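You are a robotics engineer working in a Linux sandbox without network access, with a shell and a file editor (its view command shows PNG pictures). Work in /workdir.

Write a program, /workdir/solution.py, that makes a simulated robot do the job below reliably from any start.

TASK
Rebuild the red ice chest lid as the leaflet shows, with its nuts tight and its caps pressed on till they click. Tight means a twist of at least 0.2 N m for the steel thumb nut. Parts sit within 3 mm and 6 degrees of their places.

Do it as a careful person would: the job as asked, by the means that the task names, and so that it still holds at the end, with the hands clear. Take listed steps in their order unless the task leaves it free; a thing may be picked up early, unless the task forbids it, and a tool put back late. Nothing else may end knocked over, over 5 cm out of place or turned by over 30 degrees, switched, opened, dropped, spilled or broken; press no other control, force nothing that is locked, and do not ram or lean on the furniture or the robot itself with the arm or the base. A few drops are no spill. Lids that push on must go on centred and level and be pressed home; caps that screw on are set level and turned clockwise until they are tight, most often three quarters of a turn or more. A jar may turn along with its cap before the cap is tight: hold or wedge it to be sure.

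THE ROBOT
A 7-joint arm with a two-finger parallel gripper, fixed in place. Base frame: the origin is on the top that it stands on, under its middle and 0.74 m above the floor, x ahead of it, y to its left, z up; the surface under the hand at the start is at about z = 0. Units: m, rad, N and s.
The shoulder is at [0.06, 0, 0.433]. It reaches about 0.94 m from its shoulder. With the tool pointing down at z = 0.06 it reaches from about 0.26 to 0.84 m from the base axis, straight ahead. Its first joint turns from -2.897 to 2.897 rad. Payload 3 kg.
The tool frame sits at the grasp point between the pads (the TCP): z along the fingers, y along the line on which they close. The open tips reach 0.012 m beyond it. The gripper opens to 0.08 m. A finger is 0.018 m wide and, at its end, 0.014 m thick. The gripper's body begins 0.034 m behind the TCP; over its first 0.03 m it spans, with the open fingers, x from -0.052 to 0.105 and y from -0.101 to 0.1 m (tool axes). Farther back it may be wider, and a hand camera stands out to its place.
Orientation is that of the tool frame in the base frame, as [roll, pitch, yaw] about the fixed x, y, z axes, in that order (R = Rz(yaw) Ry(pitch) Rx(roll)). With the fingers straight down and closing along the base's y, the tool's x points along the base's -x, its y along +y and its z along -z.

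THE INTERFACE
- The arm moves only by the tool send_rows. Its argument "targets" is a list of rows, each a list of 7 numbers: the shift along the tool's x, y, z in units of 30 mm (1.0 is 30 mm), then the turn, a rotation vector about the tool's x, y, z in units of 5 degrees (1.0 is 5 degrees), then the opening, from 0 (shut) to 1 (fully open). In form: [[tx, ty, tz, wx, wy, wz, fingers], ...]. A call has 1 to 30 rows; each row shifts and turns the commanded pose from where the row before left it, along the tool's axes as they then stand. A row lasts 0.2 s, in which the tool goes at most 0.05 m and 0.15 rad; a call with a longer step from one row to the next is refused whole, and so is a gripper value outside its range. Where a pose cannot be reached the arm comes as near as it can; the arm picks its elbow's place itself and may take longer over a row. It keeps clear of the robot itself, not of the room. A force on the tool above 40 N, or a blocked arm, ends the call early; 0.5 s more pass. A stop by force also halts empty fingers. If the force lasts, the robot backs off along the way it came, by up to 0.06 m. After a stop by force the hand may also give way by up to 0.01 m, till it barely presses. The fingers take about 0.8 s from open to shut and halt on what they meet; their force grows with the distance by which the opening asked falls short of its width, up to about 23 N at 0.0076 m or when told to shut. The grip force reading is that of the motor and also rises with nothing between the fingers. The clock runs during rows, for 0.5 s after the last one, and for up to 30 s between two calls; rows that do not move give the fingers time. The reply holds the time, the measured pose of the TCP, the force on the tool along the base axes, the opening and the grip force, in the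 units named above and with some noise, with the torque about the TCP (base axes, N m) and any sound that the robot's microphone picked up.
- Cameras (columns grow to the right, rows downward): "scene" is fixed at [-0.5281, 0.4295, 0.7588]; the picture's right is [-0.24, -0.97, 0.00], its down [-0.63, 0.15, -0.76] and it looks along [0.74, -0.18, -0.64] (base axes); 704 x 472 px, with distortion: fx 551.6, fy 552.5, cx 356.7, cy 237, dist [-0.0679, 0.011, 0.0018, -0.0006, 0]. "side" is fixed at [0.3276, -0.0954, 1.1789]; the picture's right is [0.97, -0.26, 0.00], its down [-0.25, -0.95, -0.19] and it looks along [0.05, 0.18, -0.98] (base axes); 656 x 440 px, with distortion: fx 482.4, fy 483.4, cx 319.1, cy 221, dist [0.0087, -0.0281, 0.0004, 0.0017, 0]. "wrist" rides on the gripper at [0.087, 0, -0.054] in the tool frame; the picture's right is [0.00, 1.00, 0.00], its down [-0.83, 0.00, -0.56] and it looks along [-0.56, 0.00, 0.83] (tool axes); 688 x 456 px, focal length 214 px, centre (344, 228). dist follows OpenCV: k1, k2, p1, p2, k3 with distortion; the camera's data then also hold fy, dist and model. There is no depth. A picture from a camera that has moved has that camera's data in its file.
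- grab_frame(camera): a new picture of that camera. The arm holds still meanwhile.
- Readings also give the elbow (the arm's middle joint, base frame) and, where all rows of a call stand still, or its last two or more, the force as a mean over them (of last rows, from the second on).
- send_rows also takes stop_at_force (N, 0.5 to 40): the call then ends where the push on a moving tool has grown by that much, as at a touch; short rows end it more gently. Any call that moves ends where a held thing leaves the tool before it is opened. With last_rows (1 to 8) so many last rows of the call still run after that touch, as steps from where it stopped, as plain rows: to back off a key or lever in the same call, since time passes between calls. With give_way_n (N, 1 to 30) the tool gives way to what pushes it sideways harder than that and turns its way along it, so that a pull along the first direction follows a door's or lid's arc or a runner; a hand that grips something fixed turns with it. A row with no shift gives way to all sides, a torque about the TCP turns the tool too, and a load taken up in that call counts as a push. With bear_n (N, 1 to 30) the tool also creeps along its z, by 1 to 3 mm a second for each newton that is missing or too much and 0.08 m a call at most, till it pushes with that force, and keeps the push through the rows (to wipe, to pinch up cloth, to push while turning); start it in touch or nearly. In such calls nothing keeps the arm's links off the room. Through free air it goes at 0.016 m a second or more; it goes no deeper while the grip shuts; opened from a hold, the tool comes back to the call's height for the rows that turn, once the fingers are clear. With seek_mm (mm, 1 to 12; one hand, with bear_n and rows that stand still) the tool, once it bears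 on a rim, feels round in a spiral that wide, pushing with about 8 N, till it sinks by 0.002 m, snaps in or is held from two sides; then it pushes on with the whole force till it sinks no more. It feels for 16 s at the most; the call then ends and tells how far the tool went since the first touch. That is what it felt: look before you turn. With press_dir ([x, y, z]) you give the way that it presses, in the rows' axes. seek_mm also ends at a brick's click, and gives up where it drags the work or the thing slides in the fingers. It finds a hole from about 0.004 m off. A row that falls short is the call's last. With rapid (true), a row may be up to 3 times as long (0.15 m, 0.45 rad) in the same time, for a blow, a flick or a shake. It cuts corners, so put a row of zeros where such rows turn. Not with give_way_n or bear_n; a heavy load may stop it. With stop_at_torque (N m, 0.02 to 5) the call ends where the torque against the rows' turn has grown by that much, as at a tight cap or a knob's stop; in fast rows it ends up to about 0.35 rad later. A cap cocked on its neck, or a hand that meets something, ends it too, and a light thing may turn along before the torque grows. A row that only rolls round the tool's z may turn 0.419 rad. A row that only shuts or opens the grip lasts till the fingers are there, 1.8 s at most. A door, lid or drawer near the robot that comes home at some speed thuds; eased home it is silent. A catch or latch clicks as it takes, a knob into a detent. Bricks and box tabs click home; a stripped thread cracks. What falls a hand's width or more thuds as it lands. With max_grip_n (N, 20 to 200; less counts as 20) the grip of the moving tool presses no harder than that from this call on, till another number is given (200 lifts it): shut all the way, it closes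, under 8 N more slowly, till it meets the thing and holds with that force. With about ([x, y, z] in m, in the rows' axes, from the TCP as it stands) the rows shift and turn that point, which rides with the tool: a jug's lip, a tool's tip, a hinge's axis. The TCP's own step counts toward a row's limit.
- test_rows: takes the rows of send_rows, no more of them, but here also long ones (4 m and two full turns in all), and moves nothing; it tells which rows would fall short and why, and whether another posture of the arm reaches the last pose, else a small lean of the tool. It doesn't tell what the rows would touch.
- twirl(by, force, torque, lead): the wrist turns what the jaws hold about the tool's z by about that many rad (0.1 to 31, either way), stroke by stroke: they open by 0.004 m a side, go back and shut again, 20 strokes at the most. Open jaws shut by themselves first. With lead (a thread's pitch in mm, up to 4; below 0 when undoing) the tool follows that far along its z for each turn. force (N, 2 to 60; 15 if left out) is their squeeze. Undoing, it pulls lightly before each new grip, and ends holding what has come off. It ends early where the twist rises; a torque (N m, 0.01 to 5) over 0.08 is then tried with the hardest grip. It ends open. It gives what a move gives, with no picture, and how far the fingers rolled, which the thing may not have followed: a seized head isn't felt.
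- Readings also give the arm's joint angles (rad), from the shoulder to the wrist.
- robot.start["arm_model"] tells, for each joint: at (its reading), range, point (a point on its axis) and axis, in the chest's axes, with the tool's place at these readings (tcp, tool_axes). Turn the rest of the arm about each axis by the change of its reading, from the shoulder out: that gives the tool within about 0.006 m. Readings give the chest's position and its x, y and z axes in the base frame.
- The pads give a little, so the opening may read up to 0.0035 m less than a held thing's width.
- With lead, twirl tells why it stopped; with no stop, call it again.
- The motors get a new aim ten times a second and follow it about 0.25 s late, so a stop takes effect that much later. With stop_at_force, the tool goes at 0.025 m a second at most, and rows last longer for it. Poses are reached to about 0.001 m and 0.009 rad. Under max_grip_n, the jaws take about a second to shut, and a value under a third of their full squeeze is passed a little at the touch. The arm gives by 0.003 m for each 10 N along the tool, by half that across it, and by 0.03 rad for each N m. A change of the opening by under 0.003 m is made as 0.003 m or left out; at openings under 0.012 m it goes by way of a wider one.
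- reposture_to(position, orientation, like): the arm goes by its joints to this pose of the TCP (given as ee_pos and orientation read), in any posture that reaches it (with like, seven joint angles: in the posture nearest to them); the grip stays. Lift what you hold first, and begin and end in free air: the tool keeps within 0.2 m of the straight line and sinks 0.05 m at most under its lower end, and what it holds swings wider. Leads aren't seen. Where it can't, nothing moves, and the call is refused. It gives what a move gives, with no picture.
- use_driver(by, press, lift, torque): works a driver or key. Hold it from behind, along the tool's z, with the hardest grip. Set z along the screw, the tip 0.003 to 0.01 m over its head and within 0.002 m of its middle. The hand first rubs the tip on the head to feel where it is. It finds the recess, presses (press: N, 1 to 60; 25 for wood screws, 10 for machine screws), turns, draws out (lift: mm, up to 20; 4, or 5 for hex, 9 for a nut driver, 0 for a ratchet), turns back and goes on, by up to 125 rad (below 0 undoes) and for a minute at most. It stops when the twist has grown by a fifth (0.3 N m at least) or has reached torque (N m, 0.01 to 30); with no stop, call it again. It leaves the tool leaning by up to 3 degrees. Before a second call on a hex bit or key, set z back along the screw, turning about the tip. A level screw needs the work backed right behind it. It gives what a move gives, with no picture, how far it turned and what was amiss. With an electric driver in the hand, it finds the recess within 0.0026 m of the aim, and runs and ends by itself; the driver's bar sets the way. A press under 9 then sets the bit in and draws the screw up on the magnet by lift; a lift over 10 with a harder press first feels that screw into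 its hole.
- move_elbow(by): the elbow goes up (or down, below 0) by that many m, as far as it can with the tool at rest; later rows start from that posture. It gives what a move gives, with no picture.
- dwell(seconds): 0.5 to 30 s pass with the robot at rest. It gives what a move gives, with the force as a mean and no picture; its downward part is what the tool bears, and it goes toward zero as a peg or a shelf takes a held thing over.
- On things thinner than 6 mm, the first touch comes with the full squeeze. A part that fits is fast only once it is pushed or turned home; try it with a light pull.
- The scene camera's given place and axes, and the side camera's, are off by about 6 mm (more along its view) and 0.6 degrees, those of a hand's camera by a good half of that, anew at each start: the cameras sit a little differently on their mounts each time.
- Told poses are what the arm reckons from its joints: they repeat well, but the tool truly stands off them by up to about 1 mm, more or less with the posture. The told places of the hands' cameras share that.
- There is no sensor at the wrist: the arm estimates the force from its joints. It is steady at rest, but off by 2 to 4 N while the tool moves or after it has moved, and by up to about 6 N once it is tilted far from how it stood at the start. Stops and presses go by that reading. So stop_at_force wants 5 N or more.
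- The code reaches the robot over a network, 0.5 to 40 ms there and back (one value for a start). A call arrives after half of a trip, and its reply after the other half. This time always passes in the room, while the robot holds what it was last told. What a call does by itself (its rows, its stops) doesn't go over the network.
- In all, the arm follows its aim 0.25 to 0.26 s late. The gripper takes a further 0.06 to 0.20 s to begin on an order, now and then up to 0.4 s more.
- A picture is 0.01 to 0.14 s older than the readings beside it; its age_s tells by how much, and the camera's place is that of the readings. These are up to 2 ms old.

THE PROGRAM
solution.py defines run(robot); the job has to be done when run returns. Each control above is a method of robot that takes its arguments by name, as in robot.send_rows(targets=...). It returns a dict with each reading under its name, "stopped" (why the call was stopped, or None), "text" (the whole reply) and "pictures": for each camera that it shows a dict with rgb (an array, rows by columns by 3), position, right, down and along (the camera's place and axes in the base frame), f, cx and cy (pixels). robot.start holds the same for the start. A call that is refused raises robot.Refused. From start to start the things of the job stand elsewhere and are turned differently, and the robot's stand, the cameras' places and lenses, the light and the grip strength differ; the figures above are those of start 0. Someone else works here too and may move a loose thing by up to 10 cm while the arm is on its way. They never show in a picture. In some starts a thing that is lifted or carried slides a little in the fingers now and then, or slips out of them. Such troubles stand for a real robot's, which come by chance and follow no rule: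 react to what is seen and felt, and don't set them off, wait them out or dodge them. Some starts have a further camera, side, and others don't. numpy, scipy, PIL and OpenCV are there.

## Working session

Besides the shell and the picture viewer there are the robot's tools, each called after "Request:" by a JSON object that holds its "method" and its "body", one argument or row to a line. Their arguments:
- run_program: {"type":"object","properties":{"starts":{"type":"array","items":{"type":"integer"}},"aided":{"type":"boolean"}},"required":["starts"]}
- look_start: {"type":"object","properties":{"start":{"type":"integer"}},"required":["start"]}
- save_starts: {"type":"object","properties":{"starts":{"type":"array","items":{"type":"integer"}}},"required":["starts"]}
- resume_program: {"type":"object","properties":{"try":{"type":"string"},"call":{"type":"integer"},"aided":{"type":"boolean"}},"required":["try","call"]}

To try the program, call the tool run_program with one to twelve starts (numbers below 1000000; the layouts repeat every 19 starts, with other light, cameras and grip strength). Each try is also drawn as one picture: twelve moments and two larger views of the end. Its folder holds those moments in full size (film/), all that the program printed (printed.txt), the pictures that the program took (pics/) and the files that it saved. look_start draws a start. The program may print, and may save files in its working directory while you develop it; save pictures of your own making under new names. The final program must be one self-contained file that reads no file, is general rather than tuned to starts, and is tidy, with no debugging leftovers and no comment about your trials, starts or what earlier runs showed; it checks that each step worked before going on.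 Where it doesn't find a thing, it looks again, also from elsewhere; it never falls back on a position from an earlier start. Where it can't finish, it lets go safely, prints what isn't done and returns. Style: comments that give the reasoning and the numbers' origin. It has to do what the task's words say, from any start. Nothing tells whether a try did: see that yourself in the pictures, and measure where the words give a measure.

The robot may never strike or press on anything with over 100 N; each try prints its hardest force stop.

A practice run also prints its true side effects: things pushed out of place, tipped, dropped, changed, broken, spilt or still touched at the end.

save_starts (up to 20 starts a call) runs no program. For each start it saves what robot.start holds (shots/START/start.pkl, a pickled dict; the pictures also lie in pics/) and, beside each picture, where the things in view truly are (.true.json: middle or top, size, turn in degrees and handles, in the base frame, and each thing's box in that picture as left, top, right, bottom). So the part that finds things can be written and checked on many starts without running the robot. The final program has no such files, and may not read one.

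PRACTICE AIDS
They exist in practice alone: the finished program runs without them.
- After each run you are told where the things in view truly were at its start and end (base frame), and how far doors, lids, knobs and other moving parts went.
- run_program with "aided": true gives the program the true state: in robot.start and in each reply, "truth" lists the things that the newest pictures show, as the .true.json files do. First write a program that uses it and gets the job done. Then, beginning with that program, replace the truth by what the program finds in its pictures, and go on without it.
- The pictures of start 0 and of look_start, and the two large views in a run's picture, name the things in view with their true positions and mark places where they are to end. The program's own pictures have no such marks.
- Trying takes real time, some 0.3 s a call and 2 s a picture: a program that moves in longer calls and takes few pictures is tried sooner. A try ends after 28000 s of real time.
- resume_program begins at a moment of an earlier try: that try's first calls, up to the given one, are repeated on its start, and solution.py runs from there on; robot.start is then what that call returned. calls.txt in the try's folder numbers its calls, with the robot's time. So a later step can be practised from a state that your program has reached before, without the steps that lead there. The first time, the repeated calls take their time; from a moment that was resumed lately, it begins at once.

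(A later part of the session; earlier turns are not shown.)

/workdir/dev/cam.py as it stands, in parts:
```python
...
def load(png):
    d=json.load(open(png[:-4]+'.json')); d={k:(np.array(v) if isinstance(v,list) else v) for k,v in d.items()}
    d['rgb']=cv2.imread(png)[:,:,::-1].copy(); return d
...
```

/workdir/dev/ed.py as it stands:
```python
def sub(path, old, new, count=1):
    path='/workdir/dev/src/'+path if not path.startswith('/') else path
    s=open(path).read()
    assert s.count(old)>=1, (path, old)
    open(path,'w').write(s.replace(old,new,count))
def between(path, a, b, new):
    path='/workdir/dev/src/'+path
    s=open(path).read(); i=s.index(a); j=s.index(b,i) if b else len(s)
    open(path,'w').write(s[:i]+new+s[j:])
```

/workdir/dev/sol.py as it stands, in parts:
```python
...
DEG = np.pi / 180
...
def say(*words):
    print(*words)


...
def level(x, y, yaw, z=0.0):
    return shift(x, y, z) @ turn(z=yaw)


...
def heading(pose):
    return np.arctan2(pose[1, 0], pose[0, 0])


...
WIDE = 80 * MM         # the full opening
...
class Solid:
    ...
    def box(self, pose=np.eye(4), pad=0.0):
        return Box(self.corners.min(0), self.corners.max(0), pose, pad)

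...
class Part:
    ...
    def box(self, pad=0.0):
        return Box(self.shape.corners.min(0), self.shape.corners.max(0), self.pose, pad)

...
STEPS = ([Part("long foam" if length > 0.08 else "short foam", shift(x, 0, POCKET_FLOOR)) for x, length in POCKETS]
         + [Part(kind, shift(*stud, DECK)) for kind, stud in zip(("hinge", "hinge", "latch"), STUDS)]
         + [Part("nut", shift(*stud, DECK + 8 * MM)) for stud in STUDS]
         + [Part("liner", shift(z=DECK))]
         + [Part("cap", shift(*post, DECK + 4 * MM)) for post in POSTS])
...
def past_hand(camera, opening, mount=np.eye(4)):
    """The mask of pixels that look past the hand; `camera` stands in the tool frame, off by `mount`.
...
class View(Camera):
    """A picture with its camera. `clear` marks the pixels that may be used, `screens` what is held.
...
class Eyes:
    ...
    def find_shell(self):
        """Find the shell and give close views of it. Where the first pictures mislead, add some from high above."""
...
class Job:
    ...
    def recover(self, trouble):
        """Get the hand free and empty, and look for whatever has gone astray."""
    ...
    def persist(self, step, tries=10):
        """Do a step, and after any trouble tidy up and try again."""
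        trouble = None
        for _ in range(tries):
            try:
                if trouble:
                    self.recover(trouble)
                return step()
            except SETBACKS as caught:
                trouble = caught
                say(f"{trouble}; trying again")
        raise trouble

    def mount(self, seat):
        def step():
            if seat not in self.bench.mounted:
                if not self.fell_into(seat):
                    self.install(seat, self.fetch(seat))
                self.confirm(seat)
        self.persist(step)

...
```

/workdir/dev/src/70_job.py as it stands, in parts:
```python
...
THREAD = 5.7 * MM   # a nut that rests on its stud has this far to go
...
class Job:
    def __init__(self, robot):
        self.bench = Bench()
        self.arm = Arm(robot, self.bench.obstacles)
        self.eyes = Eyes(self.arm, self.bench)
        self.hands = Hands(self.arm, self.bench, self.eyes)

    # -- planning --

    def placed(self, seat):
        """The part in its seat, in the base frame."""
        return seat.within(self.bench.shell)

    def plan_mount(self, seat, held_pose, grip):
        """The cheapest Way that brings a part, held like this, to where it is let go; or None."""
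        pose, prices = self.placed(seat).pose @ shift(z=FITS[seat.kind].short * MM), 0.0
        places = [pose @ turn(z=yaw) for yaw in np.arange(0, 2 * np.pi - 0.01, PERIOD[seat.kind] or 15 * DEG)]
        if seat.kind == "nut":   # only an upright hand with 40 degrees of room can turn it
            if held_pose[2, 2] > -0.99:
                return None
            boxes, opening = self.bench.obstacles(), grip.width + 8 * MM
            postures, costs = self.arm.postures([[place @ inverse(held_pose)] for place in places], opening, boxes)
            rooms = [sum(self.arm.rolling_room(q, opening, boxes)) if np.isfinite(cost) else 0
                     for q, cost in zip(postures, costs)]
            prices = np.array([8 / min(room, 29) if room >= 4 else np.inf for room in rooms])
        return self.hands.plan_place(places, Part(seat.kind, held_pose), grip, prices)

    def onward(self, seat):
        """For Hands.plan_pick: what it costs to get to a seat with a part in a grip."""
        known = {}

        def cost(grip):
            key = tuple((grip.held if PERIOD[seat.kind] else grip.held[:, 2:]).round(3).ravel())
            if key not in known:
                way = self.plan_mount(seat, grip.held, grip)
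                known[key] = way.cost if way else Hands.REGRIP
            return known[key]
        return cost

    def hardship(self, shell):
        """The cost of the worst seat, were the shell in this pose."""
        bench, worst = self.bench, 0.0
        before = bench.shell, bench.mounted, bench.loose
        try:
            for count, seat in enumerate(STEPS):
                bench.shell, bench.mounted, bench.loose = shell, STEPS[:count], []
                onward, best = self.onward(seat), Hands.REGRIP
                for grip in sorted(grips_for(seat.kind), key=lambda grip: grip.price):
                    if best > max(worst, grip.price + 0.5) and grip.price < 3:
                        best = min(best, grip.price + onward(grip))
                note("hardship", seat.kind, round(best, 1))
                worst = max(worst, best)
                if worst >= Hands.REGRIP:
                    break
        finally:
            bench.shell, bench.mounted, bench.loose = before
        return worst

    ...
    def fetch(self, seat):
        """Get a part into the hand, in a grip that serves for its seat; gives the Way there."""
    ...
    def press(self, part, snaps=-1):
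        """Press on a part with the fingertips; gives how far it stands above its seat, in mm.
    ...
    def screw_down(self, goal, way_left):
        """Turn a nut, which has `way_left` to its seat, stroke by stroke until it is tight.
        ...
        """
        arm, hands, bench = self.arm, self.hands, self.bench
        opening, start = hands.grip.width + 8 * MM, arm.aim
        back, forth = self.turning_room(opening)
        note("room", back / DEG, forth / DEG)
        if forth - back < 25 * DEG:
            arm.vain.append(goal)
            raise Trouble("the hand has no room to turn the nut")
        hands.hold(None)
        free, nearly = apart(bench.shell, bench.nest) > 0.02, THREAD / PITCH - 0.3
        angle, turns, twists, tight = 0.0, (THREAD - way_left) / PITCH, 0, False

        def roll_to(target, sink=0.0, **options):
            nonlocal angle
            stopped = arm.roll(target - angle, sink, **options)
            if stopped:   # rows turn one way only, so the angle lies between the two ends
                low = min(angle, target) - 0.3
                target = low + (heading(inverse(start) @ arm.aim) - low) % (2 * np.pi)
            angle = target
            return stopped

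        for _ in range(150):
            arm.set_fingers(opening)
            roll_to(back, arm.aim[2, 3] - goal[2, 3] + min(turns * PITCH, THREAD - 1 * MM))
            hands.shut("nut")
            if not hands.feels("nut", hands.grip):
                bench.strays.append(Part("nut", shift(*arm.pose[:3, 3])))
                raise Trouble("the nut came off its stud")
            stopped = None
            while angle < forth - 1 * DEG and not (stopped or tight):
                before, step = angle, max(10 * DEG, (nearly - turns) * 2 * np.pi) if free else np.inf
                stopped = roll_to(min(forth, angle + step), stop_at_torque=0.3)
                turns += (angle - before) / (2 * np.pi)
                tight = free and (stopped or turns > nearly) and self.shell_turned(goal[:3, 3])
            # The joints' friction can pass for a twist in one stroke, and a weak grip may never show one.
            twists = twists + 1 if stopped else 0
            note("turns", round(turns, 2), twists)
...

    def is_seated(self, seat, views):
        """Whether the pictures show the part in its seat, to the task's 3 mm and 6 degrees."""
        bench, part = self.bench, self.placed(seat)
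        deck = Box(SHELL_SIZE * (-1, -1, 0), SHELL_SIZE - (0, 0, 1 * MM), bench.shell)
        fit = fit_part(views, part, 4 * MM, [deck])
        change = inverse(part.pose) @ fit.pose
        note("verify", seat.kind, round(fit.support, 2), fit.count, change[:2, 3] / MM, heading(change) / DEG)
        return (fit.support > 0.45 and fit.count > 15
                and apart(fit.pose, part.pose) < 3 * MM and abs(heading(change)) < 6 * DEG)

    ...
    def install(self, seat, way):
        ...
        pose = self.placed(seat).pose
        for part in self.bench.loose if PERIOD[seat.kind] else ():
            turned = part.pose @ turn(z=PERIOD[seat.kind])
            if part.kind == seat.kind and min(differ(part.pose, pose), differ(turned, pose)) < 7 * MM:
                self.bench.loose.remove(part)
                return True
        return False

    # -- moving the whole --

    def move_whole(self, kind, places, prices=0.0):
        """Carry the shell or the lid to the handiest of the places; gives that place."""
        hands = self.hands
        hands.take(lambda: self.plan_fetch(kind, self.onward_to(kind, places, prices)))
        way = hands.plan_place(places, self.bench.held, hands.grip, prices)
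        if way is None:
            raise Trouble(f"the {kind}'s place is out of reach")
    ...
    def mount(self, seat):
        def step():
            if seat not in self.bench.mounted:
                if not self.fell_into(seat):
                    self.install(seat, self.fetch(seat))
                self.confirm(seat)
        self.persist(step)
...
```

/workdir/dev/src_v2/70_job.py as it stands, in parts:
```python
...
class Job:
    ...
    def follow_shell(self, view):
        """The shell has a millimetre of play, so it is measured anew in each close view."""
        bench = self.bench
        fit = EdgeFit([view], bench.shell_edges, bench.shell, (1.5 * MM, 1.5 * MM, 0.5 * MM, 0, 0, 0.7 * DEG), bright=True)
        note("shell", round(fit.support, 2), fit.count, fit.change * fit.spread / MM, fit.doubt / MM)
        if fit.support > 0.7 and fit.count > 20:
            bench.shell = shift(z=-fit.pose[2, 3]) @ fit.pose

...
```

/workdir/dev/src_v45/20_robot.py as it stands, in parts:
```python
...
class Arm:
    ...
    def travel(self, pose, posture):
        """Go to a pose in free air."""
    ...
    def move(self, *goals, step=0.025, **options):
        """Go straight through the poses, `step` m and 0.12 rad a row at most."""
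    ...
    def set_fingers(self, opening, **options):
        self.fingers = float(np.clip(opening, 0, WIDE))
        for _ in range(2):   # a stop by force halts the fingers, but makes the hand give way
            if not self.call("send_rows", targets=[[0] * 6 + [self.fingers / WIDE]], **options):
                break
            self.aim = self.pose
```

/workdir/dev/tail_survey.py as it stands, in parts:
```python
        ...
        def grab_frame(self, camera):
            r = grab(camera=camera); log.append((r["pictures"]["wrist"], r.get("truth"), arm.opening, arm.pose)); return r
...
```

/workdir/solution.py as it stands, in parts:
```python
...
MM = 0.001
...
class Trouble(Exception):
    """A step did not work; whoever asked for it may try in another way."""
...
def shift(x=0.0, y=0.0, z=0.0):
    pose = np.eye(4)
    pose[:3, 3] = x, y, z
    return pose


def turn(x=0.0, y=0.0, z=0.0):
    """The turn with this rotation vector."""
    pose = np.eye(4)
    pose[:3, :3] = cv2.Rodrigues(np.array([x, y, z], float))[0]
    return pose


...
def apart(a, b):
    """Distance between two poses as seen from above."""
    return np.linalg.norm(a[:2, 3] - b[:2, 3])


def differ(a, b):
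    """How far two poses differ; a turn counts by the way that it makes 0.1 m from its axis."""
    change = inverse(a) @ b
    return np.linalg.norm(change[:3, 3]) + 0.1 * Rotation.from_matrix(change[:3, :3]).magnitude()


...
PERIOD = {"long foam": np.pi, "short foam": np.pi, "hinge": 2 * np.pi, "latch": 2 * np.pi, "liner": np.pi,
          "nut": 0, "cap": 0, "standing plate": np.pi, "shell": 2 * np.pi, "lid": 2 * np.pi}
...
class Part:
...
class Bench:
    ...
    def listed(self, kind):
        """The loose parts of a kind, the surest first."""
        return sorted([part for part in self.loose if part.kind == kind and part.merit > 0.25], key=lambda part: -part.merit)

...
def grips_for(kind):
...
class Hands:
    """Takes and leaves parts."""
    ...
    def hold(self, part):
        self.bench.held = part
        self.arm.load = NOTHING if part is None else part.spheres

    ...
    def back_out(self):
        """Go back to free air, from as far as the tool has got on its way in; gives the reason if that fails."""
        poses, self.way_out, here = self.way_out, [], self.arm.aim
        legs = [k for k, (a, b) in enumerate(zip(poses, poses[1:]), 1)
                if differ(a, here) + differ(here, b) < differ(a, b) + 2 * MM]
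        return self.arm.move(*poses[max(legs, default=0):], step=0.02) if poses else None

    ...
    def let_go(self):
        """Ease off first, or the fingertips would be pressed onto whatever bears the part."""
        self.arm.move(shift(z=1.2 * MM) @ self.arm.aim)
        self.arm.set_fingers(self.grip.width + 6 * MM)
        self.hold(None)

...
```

```bash
cd /workdir/dev; sed -n 1,75p src/50_bench.py; sed -n '/def follow_shell/,$p' src/50_bench.py
```

```text
# ---------------------------------------------------------------------------
# What stands where, and the looks that find it out.
# ---------------------------------------------------------------------------

LEAFLET_LEAN = turn(x=60 * DEG)
LEAFLET_SIZE = (0.214, 0.306)  # half its width, and its length up the slope
LEAFLET_BEHIND = 0.236         # its foot stands about this far behind the nest's middle
NEIGHBOUR = -0.39              # another job fills the table to the left of this


class Bench:
    """The state of the workplace. Its frame is the nest's, with y pointing away from the robot."""

    CELL = 5 * MM
    LINE = np.arange(-0.9, 0.9, CELL)   # the cells' places along either axis

    def __init__(self):
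        self.frame = None
        self.nest = None       # the shell's pose between its cleats
        self.shell = None
        self.leaflet = None    # the middle of its lower edge
        self.wood = None       # the cells that have been seen as bare table
        self.bounds = None     # how far the table has been seen to reach: right, near, far
        self.loose = []        # parts on the table
        self.mounted = []      # parts on the shell, with poses in the shell's frame
        self.held = None       # the part in the hand, with its pose in the tool frame
        self.strays = []       # parts that have fallen, in the poses in which they were last known
        self.released = None   # the one of them that was last set down in a rough grip
        self.phantoms = []     # what looked like a part, but proved otherwise
        self.reserved = []     # boxes round places that are to stay free

    def discard(self, part):
        """Strike a part off the list. One that seemed to lie awry has to be looked for again."""
        self.loose.remove(part)
        self.phantoms.append(part)
        if part.awry:
            self.strays.append(part)

    def distrust(self, part):
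        """Have a part looked at anew, as it may have been seen amiss or have been upset."""
        part.doubt()
        if part.awry and part in self.loose:
            self.discard(part)

    def listed(self, kind):
        """The loose parts of a kind, the surest first."""
        return sorted([part for part in self.loose if part.kind == kind and part.merit > 0.25], key=lambda part: -part.merit)

    def wanted(self, kind):
        """How many parts of a kind should still lie on the table."""
        return NEEDED[kind] - sum(part.kind == kind for part in self.mounted)

    def lacks(self, kind):
        return len(self.listed(kind)) < self.wanted(kind)

    def settle(self, shell, views, paleness):
        """Begin the bench anew from the shell's pose."""
        self.nest = self.shell = self.frame = shell
        if carry(inverse(shell), [(*AXIS, 0)])[0, 1] > 0:
            self.frame = shell @ turn(z=np.pi)
        self.wood = None
        self.see_table(views, paleness)

    def wood_in(self, view, paleness):
        """The cells that a view shows as wood, which is much redder than the pale things."""
        x, y = np.meshgrid(self.LINE, self.LINE)
        pixels = view.project(carry(self.frame, np.stack([x, y, 0 * x], -1)))
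        wood = sample(view.redness * view.clear, pixels) > paleness + 0.28
        return binary_erosion(wood, iterations=1 + int(view.doubt / self.CELL))

    def see_table(self, views, paleness):
        """Extend the table's known bounds by the rows and columns that hold 10 cm of wood."""
        self.wood = np.any([self.wood_in(view, paleness) for view in views]
                           + [self.wood] * (self.wood is not None), 0)
        self.bounds = []
    def follow_shell(self):
        """Measure the shell anew from two sides: work on it shifts it, and so may other people."""
        bench, views = self.bench, []
        for distances, doubts in (((0.17, 0.22), (4 * MM, 20 * MM)), ((0.28, 0.28), (20 * MM,))):
            views += self.look_round((*bench.shell[:2, 3], DECK), carry(bench.shell, RIM[::4, 0]), distances)
            guesses = [bench.shell] if len(doubts) > 1 else [
                guess @ turn(z=np.pi * (guess[:, 0] @ bench.shell[:, 0] < 0)) for guess in shell_guesses(views)[:3]]
            for guess, doubt in product(guesses, doubts):
                fit = EdgeFit(views, bench.shell_edges, guess, (doubt, doubt, 0, 0, 0, doubt / 0.15), bright=True)
                note("follow", round(fit.support, 2), fit.count, (inverse(bench.shell) @ fit.pose)[:2, 3] / MM, heading(inverse(bench.shell) @ fit.pose) / DEG)
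                # The long sides alone give 0.6; but between its cleats the shell cannot have slid along them.
                if fit.support > (0.55 if differ(fit.pose, bench.nest) < 3 * MM else 0.7) and fit.count > 60:
                    bench.shell = fit.pose
                    return views
        raise Trouble("the shell was not found again")

    # -- the table --

    def table_points(self, cell):
        """Points of the table, between the neighbouring job and the walls, that the arm might reach."""
        right, near, far = self.bench.bounds
        points = carry(self.bench.frame, lattice(np.arange(-0.36, right - 0.02, cell),
                                                 np.arange(near + 0.02, far - 0.02, cell), (0.01,)))
        taken = np.any([box.distance(points) < 0 for box in STAND + self.bench.furniture() + self.bench.shell_boxes()], 0)
        return points[~taken & (np.linalg.norm(points[:, :2] - AXIS, axis=1) < 0.95)]

    def cover(self, views, enough=0.5):
        """Add pictures until they show all of the table with `enough` pixels to a millimetre."""
        points = self.table_points(0.04)
        poses = np.concatenate([self.aims(target, (0.3,), (0, -20, 30), (170,))[k % 2::2]
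                                for k, target in enumerate(self.table_points(0.12))])
        poses = poses[self.arm.hand_gap(poses, self.arm.opening, self.bench.obstacles()) > 0.02]
        covers, wanted = self.sharpness(poses, points) > enough, np.ones(len(points), bool)
        while len(views) < 24:
            for view in views:
                wanted &= self.sharpness(view.tool[None], points)[0] < 0.95 * enough
            worth = (covers & wanted).sum(1).astype(float)
            view = self.look(poses, worth * (worth >= 2))
            if view is None:
                break
            views.append(view)
            self.bench.see_table([view], self.paleness)

    def survey(self, views):
        """List all loose parts. Once the leaflet is placed, more of the table is known to be open."""
        if self.bench.leaflet is None:
            corner = carry(self.bench.frame, lattice(np.arange(0.12, 0.31, 0.03), (0.16, 0.19), (0,)))
            views += self.look_round(corner.mean(0), corner, (0.24, 0.24))
            self.bench.find_leaflet(views, self.paleness)
            note("leaflet", (inverse(self.bench.frame) @ self.bench.leaflet)[:2, 3] / MM)
        self.cover(views)
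        self.bench.relist(self.bench.plan(views, self.deck_colour), lambda part: True)

    def look_about(self, place, radius):
        """A plan of the table round a place; it runs on by half a liner's length."""
        points = self.table_points(0.02)
        points = points[np.argsort(np.linalg.norm(points[:, :2] - place[:2, 3], axis=1))[:int(np.pi * (radius / 0.02) ** 2)]]
        views = self.look_round((*place[:2, 3], 0), points, (0.22, 0.22, 0.18))
        return self.bench.plan(views, self.deck_colour, place, radius + 0.16)

    def search(self, place, radius=0.13):
        """List anew the parts round a place; by default as far as someone may have moved one."""
        self.bench.relist(self.look_about(place, radius), lambda part: apart(part.pose, place) < radius)

    def identify(self, part, views):
        """Measure a part in close views, or strike it off the list; gives whether it is there.

        The first time, the kinds that it may have been taken for are tried too.
        """
        guesses = [part]
        if part.merit < 1:
            middle = part.box().frame
            for kind in rivals_of(part.kind):
                centre = Part(kind, np.eye(4)).box().frame[:3, 3]
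                guesses += [Part(kind, middle @ turn(z=yaw) @ shift(-centre[0], -centre[1], -middle[2, 3]))
                            for yaw in ((0, np.pi) if PERIOD[kind] > np.pi else (0,)) if yaw or kind != part.kind]
        fits = [fit_part(views, guess, (4 if part.awry else 8) * MM, self.bench.shell_boxes()) for guess in guesses]
        fit, guess = max(zip(fits, guesses), key=lambda pair: pair[0].support + 0.06 * (pair[1] is part))
        found = Part(guess.kind, fit.pose)
        note("inspect", [(g.kind, round(f.support, 2), f.count) for g, f in zip(guesses, fits)], (fit.pose[:3, 3] - part.pose[:3, 3]) / MM)
        # Real parts have 0.6 of their edges and 0.75 of their colour; knots in the wood 0.5 and 0.25.
        if fit.count < 15 or (fit.support < 0.3 if part.awry else
                              min(fit.support, colour_of_top(views, found, self.deck_colour)) < 0.45):
            self.bench.discard(part)
            return False
        part.kind, part.pose, part.merit = found.kind, by_its_bore(views, found), 1.0
        part.rival = max((Part(guess.kind, other.pose, other.support - fit.support) for other, guess in zip(fits, guesses)
                          if guess.kind != part.kind), key=lambda rival: rival.merit, default=None)
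        return True

    def check(self, parts):
        """Look closely, from two sides, at parts that have been seen only from afar."""
        self.arm.set_fingers(WIDE)
        for part in parts:
            self.identify(part, self.look_round(part.middle, part.middle[None], (0.11 + 0.7 * part.shape.radius,) * 2))

    def sort_out(self, kind):
        """See whether a part that is lacking has been taken for its rival.

        If close looks still leave one too many of the rival, it is the one that they told least clearly.
        """
        bench = self.bench
        for other in set(rivals_of(kind)) - {kind}:
            for part in reversed(bench.listed(other)):
                if bench.lacks(kind) and not part.awry:
                    part.doubt()
                    self.check([part])
            suspects = [part for part in bench.listed(other) if part.rival]
            if suspects and bench.lacks(kind) and len(bench.listed(other)) > bench.wanted(other):
                part = max(suspects, key=lambda part: part.rival.merit)
                part.kind, part.pose, part.rival = kind, part.rival.pose, None

    def take_stock(self, kinds=tuple(NEEDED)):
        """Check the doubtful parts, and make up for what the leaflet's count lacks of these kinds."""
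        bench = self.bench
        self.check([part for part in bench.loose if 0.25 < part.merit < 0.55])
        for kind in filter(bench.lacks, kinds):
            self.sort_out(kind)
        for kind in filter(bench.lacks, kinds):   # it may have been knocked over, or lie on the lid
            self.hunt(Part(kind, bench.shell))

    # -- parts that have fallen --

    def spots_on_lid(self, kind):
        """Where the lid looks otherwise than in its last portraits, the likeliest spot first."""
        size, found = SHAPES[kind].radius, []
        spots = carry(self.bench.shell, lattice(np.arange(-0.18, 0.18, 3 * MM), np.arange(-0.13, 0.13, 3 * MM),
                                                (0.025, 0.037, 0.05)))
        for before in self.portraits:
            self.arm.travel(before.tool, before.posture)
            after = self.snap()
            clear, pixels = (before.clear * after.clear).astype(np.float32), after.project(spots)[None]
            change = cv2.GaussianBlur(changes(before, after) * clear, (0, 0), 0.6 * size * after.focal[0] / 0.2)
            found.append(np.where(sample(clear, pixels) > 0.99, sample(change, pixels), np.nan)[0])
        # A change counts as far as both views show it, and half where only one can.
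        score = np.nan_to_num(np.fmin.reduce(found) / (1 + np.isnan(found).sum(0))) if found else np.zeros(1)
        for _ in range(3):
            note("change", spots[score.argmax()], round(float(score.max()), 2))
            if score.max() < 0.08:
                break
            spot = spots[score.argmax()]
            yield spot
            score[np.linalg.norm(spots - spot, axis=1) < size + 0.015] = 0

    def spots_on_table(self, kind, plan):
        for part in self.bench.loose:
            if part.merit > 0.55:
                plan.exclude(part.box(3 * MM))
        return plan.likely_spots(kind)

    def spots_for(self, stray):
        """Where a part that has gone astray may lie. The pictures are taken only as they are needed."""
        over_lid = self.bench.shell_boxes()[0].distance(stray.middle * (1, 1, 0)) < stray.shape.radius
        if stray is self.bench.released:
            yield stray.middle
        if over_lid:
            yield from self.spots_on_lid(stray.kind)
        yield from self.spots_on_table(stray.kind, self.look_about(stray.pose, 0.13))
        if not over_lid:
            yield from self.spots_on_lid(stray.kind)
        views = []
        self.cover(views)
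        yield from self.spots_on_table(stray.kind, self.bench.plan(views, self.deck_colour))

    def study(self, kind, spot):
        """The part that best explains three close views of a spot, however it lies; its merit tells how well."""
        bench, size = self.bench, SHAPES[kind].radius
        views = self.look_round(spot, spot + np.c_[circle(size, sides=8), np.zeros(8)], (0.11 + 0.7 * size,) * 3)
        if len(views) < 2:
            return Part(kind, shift(*spot))
        doubt, boxes = max(10 * MM, size / 4), bench.shell_boxes()
        guesses = list(ways_to_lie(kind, spot, doubt, [TABLE] + bench.cleats() + boxes))
        for seat in STEPS if PERIOD[kind] else ():
            if seat.kind == kind and seat not in bench.mounted and seat.within(bench.shell).box().distance(spot) < 0.02:
                guesses += ways_to_sit(seat.within(bench.shell))
        part = fit_stray(views, kind, guesses, doubt, boxes, self.deck_colour)
        for cue in (by_its_bore, by_its_face):
            part.pose = cue(views, part)
        note("studied", kind, part.middle / MM, round(part.merit, 2), "tilt", np.arccos(part.pose[2, 2].clip(-1, 1)) / DEG)
        feet = carry(part.pose, part.shape.corners)[part.shape.corners[:, 2] < 1 * MM, 2]
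        if np.abs(feet).max() < 4 * MM:
            part.pose = fit_part(views, Part(kind, level(*part.pose[:2, 3], heading(part.pose))), 3 * MM, boxes).pose
        return part

    def hunt(self, stray):
        """Find a part that has fallen, and list it in place of whatever it was taken for.

        A true pose has a merit of 0.5 to 1, but straight edges and shadows can give a false one 0.4.
        So a find under 0.6 has to outdo all other spots, and one that has misled before counts for less.
        """
        bench, finds = self.bench, {}
        known = [part.within(bench.shell) for part in bench.mounted] + [part for part in bench.loose if part.merit > 0.55]
        for spot in self.spots_for(stray):
            part = self.study(stray.kind, spot)
            if part.merit > 0.42 and not part.among(known, 8 * MM):
                finds[part] = part.merit * 0.85 ** part.among(bench.phantoms, 15 * MM)
                if finds[part] > 0.6:
                    break
        if finds:
            part = Part(stray.kind, max(finds, key=finds.get).pose, 1.0)
            bench.loose = [other for other in bench.loose
                           if other.merit > 0.55 or part.box(5 * MM).distance(other.middle) > 0] + [part]

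    def round_up(self):
        """Look for everything that has gone astray."""
        while self.bench.strays:
            self.arm.set_fingers(WIDE)
            self.hunt(self.bench.strays[0])
            self.bench.strays.pop(0)
```

```bash
cd /workdir/runs; for d in 02[4-7]_start* 031_start* 033_start*; do echo "$(tail -1 $d/calls.txt | cut -d' ' -f2) $d $(grep -c 'trying again' $d/printed.txt) $(grep -h -o 'The lid is rebuilt\|Stopped, because.\{30\}' $d/printed.txt | head -1)"; done | sort -n -r | head -14; grep -h -A2 "turns" 031_start1*/log.txt 027_start*/log.txt | grep pressed | awk '{print $NF}' | tr -d ']' | sort -n | tr '\n' ' '; echo; sed -n '/def find_shell/,/def shell_in\|def follow_shell/p' /workdir/dev/src/50_bench.py; cat /workdir/dev/tail_log.py | head -70; grep -n "def differ\|def apart" -A5 /workdir/dev/src/10_geometry.py
```

```text
4505.7 024_start92 10 Stopped, because the long foam's seat is out o
4192.1 033_start174 11 Stopped, because no nut can be reached. Not do
3682.6 024_start88 10 Stopped, because the long foam slipped out of 
3377.5 024_start76 10 Stopped, because the long foam's seat is out o
2501.6 027_start133 6 
2264.3 025_start98 2 The lid is rebuilt
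1746.3 025_start107 10 Stopped, because no cap can be reached. Not do
1659.1 027_start138 2 The lid is rebuilt
1589.0 026_start114 4 The lid is rebuilt
1556.0 033_start180 1 The lid is rebuilt
1544.7 031_start159 4 The lid is rebuilt
1540.7 031_start166 2 The lid is rebuilt
1521.3 027_start141 2 The lid is rebuilt
1515.9 024_start82 3 The lid is rebuilt

    def find_shell(self):
        """Find the shell and give close views of it. Where the first pictures mislead, add some from high above."""
        pictures = self.arm.robot.start["pictures"]
        views = [View(picture, clear=past_hand(self.lens, WIDE) if camera == "wrist" else None)
                 for camera, picture in pictures.items()]
        inward = np.append(AXIS + unit(self.arm.pose[:2, 3] - AXIS) * 0.33, 0.38)
        for again in range(3):
            for guess in shell_guesses(views)[:1 + again]:
                if close := self.study_shell(guess, views):
                    return close
            for yaw in np.arange(again * 45, 360, 90) * DEG:
                poses = np.array([shift(*inward) @ turn(z=yaw + more) @ DOWN for more in (0, 0.3, -0.3)])
                views += filter(None, [self.look(poses, np.ones(3))])
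        raise Trouble("the lid shell was not found")

    def study_shell(self, guess, views):
        """Look at the shell from five sides, which also calibrates the camera's mount."""
        bench, matches, close, taken = self.bench, [], [], []
        bench.settle(guess, views, self.paleness)
        rims = np.concatenate([RIM] + POCKET_RIMS)[::4, 0]
        for distance in (0.26, 0.17, 0.15, 0.17, 0.15):
            view = self.look_anew((*bench.shell[:2, 3], DECK), carry(bench.shell, rims), distance, taken)
            if view is None:
                continue
            taken.append(view)
            # Before the first calibration the camera's distance is uncertain too: try three.
            starts = [(0, (8 * MM, 8 * MM, 4 * MM, 0.005, 0.005, 2 * DEG))] if matches else [
                (z, (0.025, 0.025, 4 * MM, 0.005, 0.005, 5 * DEG)) for z in (-7 * MM, 0, 7 * MM)]
            fit = max((EdgeFit([view], bench.shell_edges, shift(z=z) @ bench.shell, spread, bright=True)
                       for z, spread in starts), key=lambda fit: fit.support)
            note("study", round(fit.support, 2), fit.count)
            if fit.support < 0.7 or fit.count < 60:
                views.append(view)
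                if not matches:
                    return []
                continue
            matches += fit.matches
            close.append(view)
            self.mount, bench.shell = calibrate(matches, self.mount, bench.shell)
            for view in close:
                view.pose = view.told @ self.mount
            bench.settle(bench.shell, views + close, self.paleness)
        if len(close) < 3:
            return []
        bench.nest = bench.shell = self.hinge_side_out(close)
        ribs = carry(bench.shell, lattice((-0.059, 0, 0.059), np.linspace(-0.06, 0.06, 7), (DECK,)))
        self.deck_colour = np.median([colour for view in close for colour in
                                      sample(view.rgb, view.project(ribs)[None])[0][view.shows(ribs, STAND)]], axis=0)
        return close

    def hinge_side_out(self, views):
        """Turn the shell's frame half round if its studs and pins stand where plain deck should be."""
        patch = lattice(np.arange(-5, 6) * MM, np.arange(-5, 6) * MM, (DECK,))
        marks = [(x + pin, y, 0) for (x, y), pin in product(STUDS, (-18 * MM, 0, 18 * MM))]
        roughness = []
        for pose in (self.bench.shell, self.bench.shell @ turn(z=np.pi)):
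            patches = [(view, carry(pose, patch + mark)) for view, mark in product(views, marks)]
            greens = [sample(view.rgb, view.project(points)[None])[0, :, 1] for view, points in patches
                      if view.shows(points, STAND).all()]
            roughness.append(np.median([green.std() / green.mean() for green in greens] or [0]))
        return self.bench.shell @ turn(z=np.pi * (roughness[1] > roughness[0]))

    def follow_shell(self):
import time as _time
CAP_CPU = 900


class Logged:
    """Development only."""
    PLAIN = ("t", "ee_pos", "orientation", "force", "mean force", "ft_torque", "opening", "gripper_force", "joint angles", "elbow", "chest position", "chest axes", "joints allow a turn about the tool's z of")
    def __init__(self, robot):
        self.r = robot; self.start = robot.start; self.Refused = robot.Refused; self.n = 0
        self.f = open("log.txt", "w"); self.pics = []; self.last = robot.start; self.truth = robot.start.get("truth")
        global say, LOG, note
        np.set_printoptions(suppress=True, precision=2, linewidth=200)
        note = lambda *w: self.note('#', *w)
        LOG = self
        def say(*w):
            print(*w); self.note("## ", *w)
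    def note(self, *w):
        print(*w, file=self.f, flush=True)
    def __getattr__(self, name):
        def call(**k):
            self.n += 1
            if self.last.get("t", 0) > 2800 or _time.process_time() > CAP_CPU: raise SystemError("development time cap")
            short = {a: (np.round(np.sum(b, 0)[:6] * [30, 30, 30, 5, 5, 5], 1).tolist() + [round(b[-1][6] * 80, 1), len(b)] if a == "targets" else np.round(b, 3).tolist() if isinstance(b, (list, float)) else b) for a, b in k.items() if a not in ("like", "orientation")}
            try:
                r = getattr(self.r, name)(**k)
            except self.Refused as e:
                self.note(self.n, name, k if name == "reposture_to" else short, "REFUSED", e); raise
            if name == "grab_frame":
                self.truth = r.get("truth"); self.note(self.n, name, "pic", len(self.pics))
                self.pics.append(dict(n=self.n, truth=self.truth, reading={a: self.last[a] for a in ("ee_pos", "orientation", "opening")}, held=(lambda h: h and (h.kind, h.pose))(self.__dict__.get("job") and self.job.bench.held), shell=self.__dict__.get("job") and self.job.bench.shell))
            elif "ee_pos" in r:
                self.last = r
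                extra = " | ".join(l for l in r["text"].split("\n") if l and l.split(":")[0] not in self.PLAIN)
                self.note(self.n, f"t{r['t']:.0f}", name, *short.values(), "->", r["ee_pos"], "F", r.get("mean force", r["force"]), "T", r["ft_torque"], "op", r["opening"], r["gripper_force"], *(["q", np.round(r["joint angles"], 2).tolist()] if name == "reposture_to" else []), "<<" + extra + ">>" if extra else "")
            else:
                self.note(self.n, name, *short.values(), r["text"][:200])
            job = self.__dict__.get("job")
            if job and job.bench.held and r.get("truth") and "ee_pos" in r:
                held = job.bench.held
                T = shift(*r["ee_pos"]); T[:3, :3] = Rotation.from_euler("xyz", r["orientation"]).as_matrix()
                c = (T @ held.box().frame)[:3, 3]
                ts = [t for t in r["truth"] if held.kind.split()[0] in t["name"]]
                if ts:
                    t = min(ts, key=lambda t: np.linalg.norm(t["centre"] - c))
                    self.note("   inhand", (T[:3, :3].T @ (t["centre"] - c) / MM).round(1), "yaw", round(wrap(t["yaw"] * DEG - heading(T @ held.pose), np.pi) / DEG, 1), "tilt", t["tilt"])
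            return r
        return call
44:def apart(a, b):
45-    """Distance between two poses as seen from above."""
46-    return np.linalg.norm(a[:2, 3] - b[:2, 3])
47-
48-
49:def differ(a, b):
50-    """How far two poses differ; a turn counts by the way that it makes 0.1 m from its axis."""
51-    change = inverse(a) @ b
52-    return np.linalg.norm(change[:3, 3]) + 0.1 * Rotation.from_matrix(change[:3, :3]).magnitude()
53-
54-
```

```bash
cd /workdir/dev; cp -r src src_v46; cp ../solution.py solution_v46.py; python3 - <<'EOF'
from ed import *
sub('70_job.py','''        self.hands = Hands(self.arm, self.bench, self.eyes)

''','''        self.hands = Hands(self.arm, self.bench, self.eyes)
        self.begun = False   # whether a nut is on its stud, but not tight yet

''')
sub('70_job.py','''        hands.hold(None)
        free, nearly''','''        hands.hold(None)
        self.begun = True
        free, nearly''')
sub('70_job.py','''                bench.strays.append(Part("nut", shift(*arm.pose[:3, 3])))
                raise Trouble("the nut came off its stud")
''','''                raise Trouble("the fingers lost the nut")
''')
sub('70_job.py','''    def is_seated(self, seat, views):''','''    def tighten(self, part, goal, way_left):
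        """Screw a nut down, and once more if it still stands high; gives how far it does, in mm."""
        start = self.arm.aim
        self.screw_down(goal, way_left)
        if 1.8 < (height := self.press(part)) < 8:
            self.arm.move(start)
            self.screw_down(goal, min(height * MM, THREAD))
            height = self.press(part)
        return height

    def is_seated(self, seat, views):''')
between('70_job.py','''        if seat.kind == "nut":
            start = arm.aim
''','''    # -- moving the whole --''','''        if seat.kind == "nut":
            height = self.tighten(part, goal, THREAD)
        else:
            hands.let_go()
            height = self.press(part, snaps if seat.kind == "cap" else -1)
        self.leave(part, height, arm.snaps > snaps or abs(height) < 1.8 if seat.kind == "cap" else abs(height) < 3)

    def leave(self, part, height, home):
        """Withdraw from a part. One that is not home has to be looked for, as it may lie anyhow."""
        self.begun = False
        self.hands.back_out()
        if not home:
            self.bench.strays.append(part)
            raise Trouble(f"the {part.kind} stands {height:.0f} mm off its seat")

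    def go_back_to(self, seat):
        """Finish a nut that was left on its stud, as when a free shell slid away under the hand.

        The fingertips first feel whether it is still there, and how far it has to go. That is good
        to about a millimetre, and it is safer to expect the seat too early than too late.
        """
        arm, hands = self.arm, self.hands
        self.begun, hands.grip = True, grips_for("nut")[0]
        self.eyes.follow_shell()
        if not (way := self.plan_mount(seat, hands.grip.held, hands.grip)):
            raise Trouble("the nut's stud is out of reach")
        part, goal = self.placed(seat), way.poses[-1]
        arm.set_fingers(hands.grip.width + 8 * MM)
        arm.travel(way.poses[0], way.posture)
        hands.way_out = list(way.poses[-2::-1])
        if stopped := arm.move(*way.poses[1:-1], shift(z=12 * MM) @ goal, step=0.02, stop_at_force=15):
            raise Trouble(f"the way to the nut was stopped: {stopped}")
        height = self.press(part)
        there = -2.5 < height < 8
        if there:
            arm.move(goal, step=0.005, stop_at_force=10)
            height = self.tighten(part, goal, np.clip((height - 1) * MM, 0, THREAD))
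        self.leave(part, height, there and abs(height) < 3)

    def fell_into(self, seat):
        """Whether a part that was found after some trouble lies in the seat after all, or a nut on the stud."""
        pose = self.placed(seat).pose
        for part in self.bench.listed(seat.kind):
            if PERIOD[seat.kind]:
                there = min(differ(part.pose @ turn(z=k * PERIOD[seat.kind]), pose) for k in (0, 1)) < 7 * MM
            else:
                there = seat.kind == "nut" and apart(part.pose, pose) < 6 * MM and part.pose[2, 2] > 0.97
            if there:
                self.bench.loose.remove(part)
                return True
        return False

''')
sub('70_job.py','''                if not self.fell_into(seat):
                    self.install(seat, self.fetch(seat))
''','''                if not (self.begun or self.fell_into(seat)):
                    self.install(seat, self.fetch(seat))
                elif seat.kind == "nut":
                    self.go_back_to(seat)
''')
EOF
diff src_v46/70_job.py src/70_job.py; sed -n '/    def move(/,/    def rolling(/p' src/20_robot.py
```

```text
30a31
>         self.begun = False   # whether a nut is on its stud, but not tight yet
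290a292
>         self.begun = True
308,309c310
<                 bench.strays.append(Part("nut", shift(*arm.pose[:3, 3])))
<                 raise Trouble("the nut came off its stud")
---
>                 raise Trouble("the fingers lost the nut")
325a327,336
>     def tighten(self, part, goal, way_left):
>         """Screw a nut down, and once more if it still stands high; gives how far it does, in mm."""
>         start = self.arm.aim
>         self.screw_down(goal, way_left)
>         if 1.8 < (height := self.press(part)) < 8:
>             self.arm.move(start)
>             self.screw_down(goal, min(height * MM, THREAD))
>             height = self.press(part)
>         return height
> 
357,362c368
<             start = arm.aim
<             self.screw_down(goal, THREAD)
<             if 1.8 < (height := self.press(part)) < 8:
<                 arm.move(start)
<                 self.screw_down(goal, min(height * MM, THREAD))
<                 height = self.press(part)
---
>             height = self.tighten(part, goal, THREAD)
366,367c372,378
<         hands.back_out()
<         if not (arm.snaps > snaps or abs(height) < 1.8 if seat.kind == "cap" else abs(height) < 3):
---
>         self.leave(part, height, arm.snaps > snaps or abs(height) < 1.8 if seat.kind == "cap" else abs(height) < 3)
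> 
>     def leave(self, part, height, home):
>         """Withdraw from a part. One that is not home has to be looked for, as it may lie anyhow."""
>         self.begun = False
>         self.hands.back_out()
>         if not home:
369c380,404
<             raise Trouble(f"the {seat.kind} stands {height:.0f} mm off its seat")
---
>             raise Trouble(f"the {part.kind} stands {height:.0f} mm off its seat")
> 
>     def go_back_to(self, seat):
>         """Finish a nut that was left on its stud, as when a free shell slid away under the hand.
> 
>         The fingertips first feel whether it is still there, and how far it has to go. That is good
>         to about a millimetre, and it is safer to expect the seat too early than too late.
>         """
>         arm, hands = self.arm, self.hands
>         self.begun, hands.grip = True, grips_for("nut")[0]
>         self.eyes.follow_shell()
>         if not (way := self.plan_mount(seat, hands.grip.held, hands.grip)):
>             raise Trouble("the nut's stud is out of reach")
>         part, goal = self.placed(seat), way.poses[-1]
>         arm.set_fingers(hands.grip.width + 8 * MM)
>         arm.travel(way.poses[0], way.posture)
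>         hands.way_out = list(way.poses[-2::-1])
>         if stopped := arm.move(*way.poses[1:-1], shift(z=12 * MM) @ goal, step=0.02, stop_at_force=15):
>             raise Trouble(f"the way to the nut was stopped: {stopped}")
>         height = self.press(part)
>         there = -2.5 < height < 8
>         if there:
>             arm.move(goal, step=0.005, stop_at_force=10)
>             height = self.tighten(part, goal, np.clip((height - 1) * MM, 0, THREAD))
>         self.leave(part, height, there and abs(height) < 3)
372c407
<         """Whether a part that was found after some trouble lies in the seat after all."""
---
>         """Whether a part that was found after some trouble lies in the seat after all, or a nut on the stud."""
374,376c409,414
<         for part in self.bench.loose if PERIOD[seat.kind] else ():
<             turned = part.pose @ turn(z=PERIOD[seat.kind])
<             if part.kind == seat.kind and min(differ(part.pose, pose), differ(turned, pose)) < 7 * MM:
---
>         for part in self.bench.listed(seat.kind):
>             if PERIOD[seat.kind]:
>                 there = min(differ(part.pose @ turn(z=k * PERIOD[seat.kind]), pose) for k in (0, 1)) < 7 * MM
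>             else:
>                 there = seat.kind == "nut" and apart(part.pose, pose) < 6 * MM and part.pose[2, 2] > 0.97
>             if there:
458c496
<                 if not self.fell_into(seat):
---
>                 if not (self.begun or self.fell_into(seat)):
459a498,499
>                 elif seat.kind == "nut":
>                     self.go_back_to(seat)
    def move(self, *goals, step=0.025, **options):
        """Go straight through the poses, `step` m and 0.12 rad a row at most."""
        poses = []
        for start, goal in zip((self.aim,) + goals, goals):
            way = goal[:3, 3] - start[:3, 3]
            twist = Rotation.from_matrix(start[:3, :3].T @ goal[:3, :3]).as_rotvec()
            count = 1 + int(max(np.linalg.norm(way) / step, np.linalg.norm(twist) / 0.12))
            poses += [shift(*way * share) @ start @ turn(*twist * share) for share in np.arange(1, count + 1) / count]
        return self.send(poses, **options)

    def rolling(self, start, angle):
```

```bash
cd /workdir/dev; sed -n '/^class Eyes/,/def aims/p' src/50_bench.py; grep -n -B1 "## " ../runs/025_start98/log.txt | cut -c1-90; grep -h "pressed\|turns" ../runs/031_start1*/log.txt ../runs/027_start*/log.txt | grep -A1 turns | grep pressed | awk '{print $NF}' | tr -d ']' | sort -n | tr '\n' ' '; echo; python3 - <<'EOF'
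import pickle
d=pickle.load(open('/workdir/runs/031_start155/state.pkl','rb')); print(d.keys(), len(d['troubles']), d['troubles'] and d['troubles'][0].keys())
EOF
cat tail_run.py; cat cam.py | head -30
```

```text
class Eyes:
    """Aims the hand camera and keeps the bench up to date."""

    def __init__(self, arm, bench):
        self.arm, self.bench = arm, bench
        self.lens = Camera(arm.robot.start["pictures"]["wrist"])   # in the tool frame
        self.lens.pose = inverse(arm.pose) @ self.lens.pose
        self.mount = np.eye(4)
        self.deck_colour = np.array([125.0, 110.0, 90.0])   # beige; measured once the shell is found
        self.portraits = []    # the last views of the lid in good order

    @property
    def paleness(self):
        return np.log(self.deck_colour[0] / self.deck_colour[1])

    def snap(self):
        picture = self.arm.robot.grab_frame(camera="wrist")["pictures"]["wrist"]
        screens = self.bench.held.within(self.arm.pose).boxes(3 * MM) if self.bench.held else []
        view = View(picture, self.mount, past_hand(self.lens, self.arm.opening, self.mount), 0.0, screens)
        view.tool, view.posture = self.arm.aim, self.arm.joints
        return view

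    def aims(self, target, distances, tilts=(0, 20, -20, 40), rows=(130, 210)):
959-# inspect [('cap', 0.44, 23), ('nut', 0.49, 45)] [ 1.13 -2.71  0.  ]
960:##  the cap is not where it was seen; trying again
--
1228-# inspect [('cap', 0.9, 47), ('nut', 0.41, 39)] [ 0.94 -0.15  0.  ]
1229:##  no part could be taken; trying again
-0.2 -0.11                                                           0.24 0.26 0.29 0.29 0.37 0.49 0.49 0.67 1.19 
dict_keys(['pics', 'mount', 'shell', 'deck', 'lens', 'troubles', 'end']) 1 dict_keys(['n', 'pic', 'frame', 'nest', 'shell', 'leaflet', 'wood', 'bounds', 'loose', 'mounted', 'held', 'strays', 'reading', 'why'])


_run, _init, _mount, _recover = run, Job.__init__, Job.mount, Job.recover
def run(robot):
    import pickle, time, traceback
    robot = Logged(robot)
    troubles = []
    def dump(job):
        b = job.bench
        return dict(n=robot.n, pic=len(robot.pics), frame=b.frame, nest=b.nest, shell=b.shell, leaflet=b.leaflet, wood=np.packbits(b.wood), bounds=b.bounds,
                    loose=[(p.kind, p.pose.copy(), p.merit) for p in b.loose], mounted=[STEPS.index(p) for p in b.mounted],
                    held=b.held and (b.held.kind, b.held.pose), strays=[(p.kind, p.pose) for p in b.strays],
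                    reading={a: job.arm.reading[a] for a in ("ee_pos", "orientation", "opening", "joint angles")})
    def init(self, r):
        _init(self, r); robot.job = self
    def recover(self, trouble):
        troubles.append(dict(dump(self), why=str(trouble)))
        _recover(self, trouble)
    def mount(self, seat):
        note("=====", seat.kind, "cpu", round(time.process_time()))
        _mount(self, seat)
        for t in robot.truth or []:
            c = carry(inverse(self.placed(seat).pose), [t["centre"]])[0]
            if np.linalg.norm(c) < 0.03 and seat.kind.split()[0] in t["name"]: note("TRUTH", t["name"], c / MM, t["yaw"], t["tilt"], t["foot_top_z"])
    _pick = Hands.pick
    def pick(self, reach):
        g = reach.grip
        note("pick", reach.part.kind, "at", (inverse(self.bench.frame) @ reach.part.pose)[:3, 3] / MM, "cost", round(float(reach.way.cost), 1), "price", round(float(g.price), 1), "lean", round(np.arccos(-reach.way.poses[-1][2, 2]) / DEG), "rough" * g.rough, "awry" * bool(reach.part.awry))
        return _pick(self, reach)
    Job.__init__, Job.mount, Job.recover, Hands.pick = init, mount, recover, pick
    try:
        _run(robot)
    except Exception:
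        note(traceback.format_exc()); raise
    finally:
        job = robot.job
        pickle.dump(dict(pics=robot.pics, mount=job.eyes.mount, shell=job.bench.shell, deck=job.eyes.deck_colour, lens=job.eyes.lens.pose, troubles=troubles, end=dump(job)), open("state.pkl", "wb"))
import numpy as np, cv2, json, pickle
def load(png):
    d=json.load(open(png[:-4]+'.json')); d={k:(np.array(v) if isinstance(v,list) else v) for k,v in d.items()}
    d['rgb']=cv2.imread(png)[:,:,::-1].copy(); return d
def project(c,P):
    P=np.asarray(P,float); d=P-c['position']
    z=d@c['along']; x=d@c['right']/z; y=d@c['down']/z
    if 'dist' in c:
        k1,k2,p1,p2,k3=c['dist']; r2=x*x+y*y; k=1+k1*r2+k2*r2*r2+k3*r2**3
        x,y=x*k+2*p1*x*y+p2*(r2+2*x*x), y*k+p1*(r2+2*y*y)+2*p2*x*y
    uv=np.stack([c['f']*x+c['cx'],c.get('fy',c['f'])*y+c['cy']],-1)
    uv[z<0.02]=-1e4
    return uv
def ortho(c,x0,x1,y0,y1,z,res,T=None):
    xs=np.arange(x0,x1,res); ys=np.arange(y1,y0,-res)
    X,Y=np.meshgrid(xs,ys); P=np.stack([X,Y,np.full_like(X,z)],-1)
    if T is not None:
        a=T[2]; P=P@np.array([[np.cos(a),np.sin(a),0],[-np.sin(a),np.cos(a),0],[0,0,1]])+[T[0],T[1],0]
    uv=project(c,P).astype(np.float32)
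    return cv2.remap(c['rgb'],uv[...,0],uv[...,1],cv2.INTER_CUBIC)
def grid(im,x0,y1,res,step):
    im=im.copy(); h,w=im.shape[:2]
    for x in np.arange(np.ceil(x0/step)*step,x0+w*res,step):
        u=int(round((x-x0)/res)); im[:,min(u,w-1)]=im[:,min(u,w-1)]//2+np.array([0,127,0],np.uint8)*(1 if abs(x)>1e-6 else 0)
    for y in np.arange(np.floor(y1/step)*step,y1-h*res,-step):
        v=int(round((y1-y)/res)); im[min(v,h-1)]=im[min(v,h-1)]//2+np.array([0,127,0],np.uint8)*(1 if abs(y)>1e-6 else 0)
    return im
def save(f,im): cv2.imwrite(f,np.ascontiguousarray(im[:,:,::-1]))
```

Request:
{"method": "save_starts", "body": {
  "starts": [174]
}}

```text
shots/174: start.pkl, pics/000_scene.true.json, pics/000_wrist.true.json, pics/000_side.true.json
```

```bash
cd /workdir/dev; python3 - <<'EOF'
from ed import *
sub('70_job.py','''        """Do a step, and after any trouble tidy up and try again."""
        trouble = None
''','''        """Do a step, and after any trouble tidy up and try again, for 20 minutes at most."""
        trouble, limit = None, self.arm.reading["t"] + 1200
''')
sub('70_job.py','''                trouble = caught
                say(f"{trouble}; trying again")
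''','''                trouble = caught
                if self.arm.reading["t"] > limit:
                    break
                say(f"{trouble}; trying again")
''')
EOF
cat src/*.py > sol.py; cat > mk174.py <<'EOF'
from data import *
import base64,zlib,types,sol
st=pickle.load(open('/workdir/shots/174/start.pkl','rb'))
print('t' in st, st['t'])
files=sorted(glob.glob('/workdir/runs/033_start174/pics/*_wrist.png'),key=lambda f:int(f.split('/')[-1].split('_')[0]))[1:]
job=Job(types.SimpleNamespace(start=st)); e=job.eyes; it=iter(files)
sol.note=lambda *w:print(*w)
e.look_anew=lambda *a,**k: View(load(next(it)),e.mount,past_hand(e.lens,WIDE,e.mount),0.0,[])
e.find_shell(); print(e.mount[:3,3]*1e3,e.deck_colour,job.bench.shell[:2,3]*1e3,heading(job.bench.shell)/DEG)
o=pickle.load(open('/workdir/runs/031_start155/state.pkl','rb'))['end']
loose=[('liner',level(-0.283,0.201,84*DEG),0.9)]+[('cap',level(x,y,0),0.9) for x,y in ((0.187,0.358),(0.355,0.163),(0.399,0.239),(0.305,0.072))]
s=dict(o,nest=job.bench.nest,shell=level(0.396,0.461,-102*DEG),loose=loose,mount=e.mount,deck=e.deck_colour,arm_model=st['arm_model'],chest=st['chest position'])
print(o['nest'][:2,3]*1e3,heading(o['nest'])/DEG)
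blob=base64.b64encode(zlib.compress(pickle.dumps(s))).decode()
open('/workdir/dev/tail_resume.py','w').write(f'''
CAP_CPU = 200

def run(robot, _plain=run):
    import pickle, zlib, base64
    s = pickle.loads(zlib.decompress(base64.b64decode("{blob}")))
    r = robot.dwell(seconds=0.5)
    robot.start = dict(r, arm_model=s["arm_model"], pictures=robot.grab_frame(camera="wrist")["pictures"], **{{"chest position": s["chest"]}})
    def rebuild(job):
        b, e = job.bench, job.eyes
        b.frame, b.nest, b.shell, b.leaflet, b.bounds = (s[x] for x in ("frame", "nest", "shell", "leaflet", "bounds"))
        b.wood = np.unpackbits(s["wood"]).reshape(len(b.LINE), -1).astype(bool)
        b.loose = [Part(*p) for p in s["loose"]]; b.mounted = STEPS[:9]
        e.mount, e.deck_colour = s["mount"], s["deck"]
        b.reserved.append(Part("lid", b.nest).box(0.04))
        job.arm.fingers = 0
        job.hands.way_out = [shift(z=0.055) @ job.arm.aim]
        job.begun = True
        job.recover(Trouble())
        job.mount(STEPS[9])
    Job.rebuild = rebuild
    _plain(robot)
''')
EOF
python3 mk174.py; cd ..; bash dev/build.sh dev/tail_log.py dev/tail_run.py dev/tail_resume.py
```

```text
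True 0.0
study 0.79 226
study 0.95 214
study 0.95 242
study 0.91 229
study 0.95 191
[1.28 1.05 5.64] [155.5  141.22 111.19] [  8.77 259.7 ] -0.0035023104141344145
[  9.02 258.88] -0.10750960973708275
```

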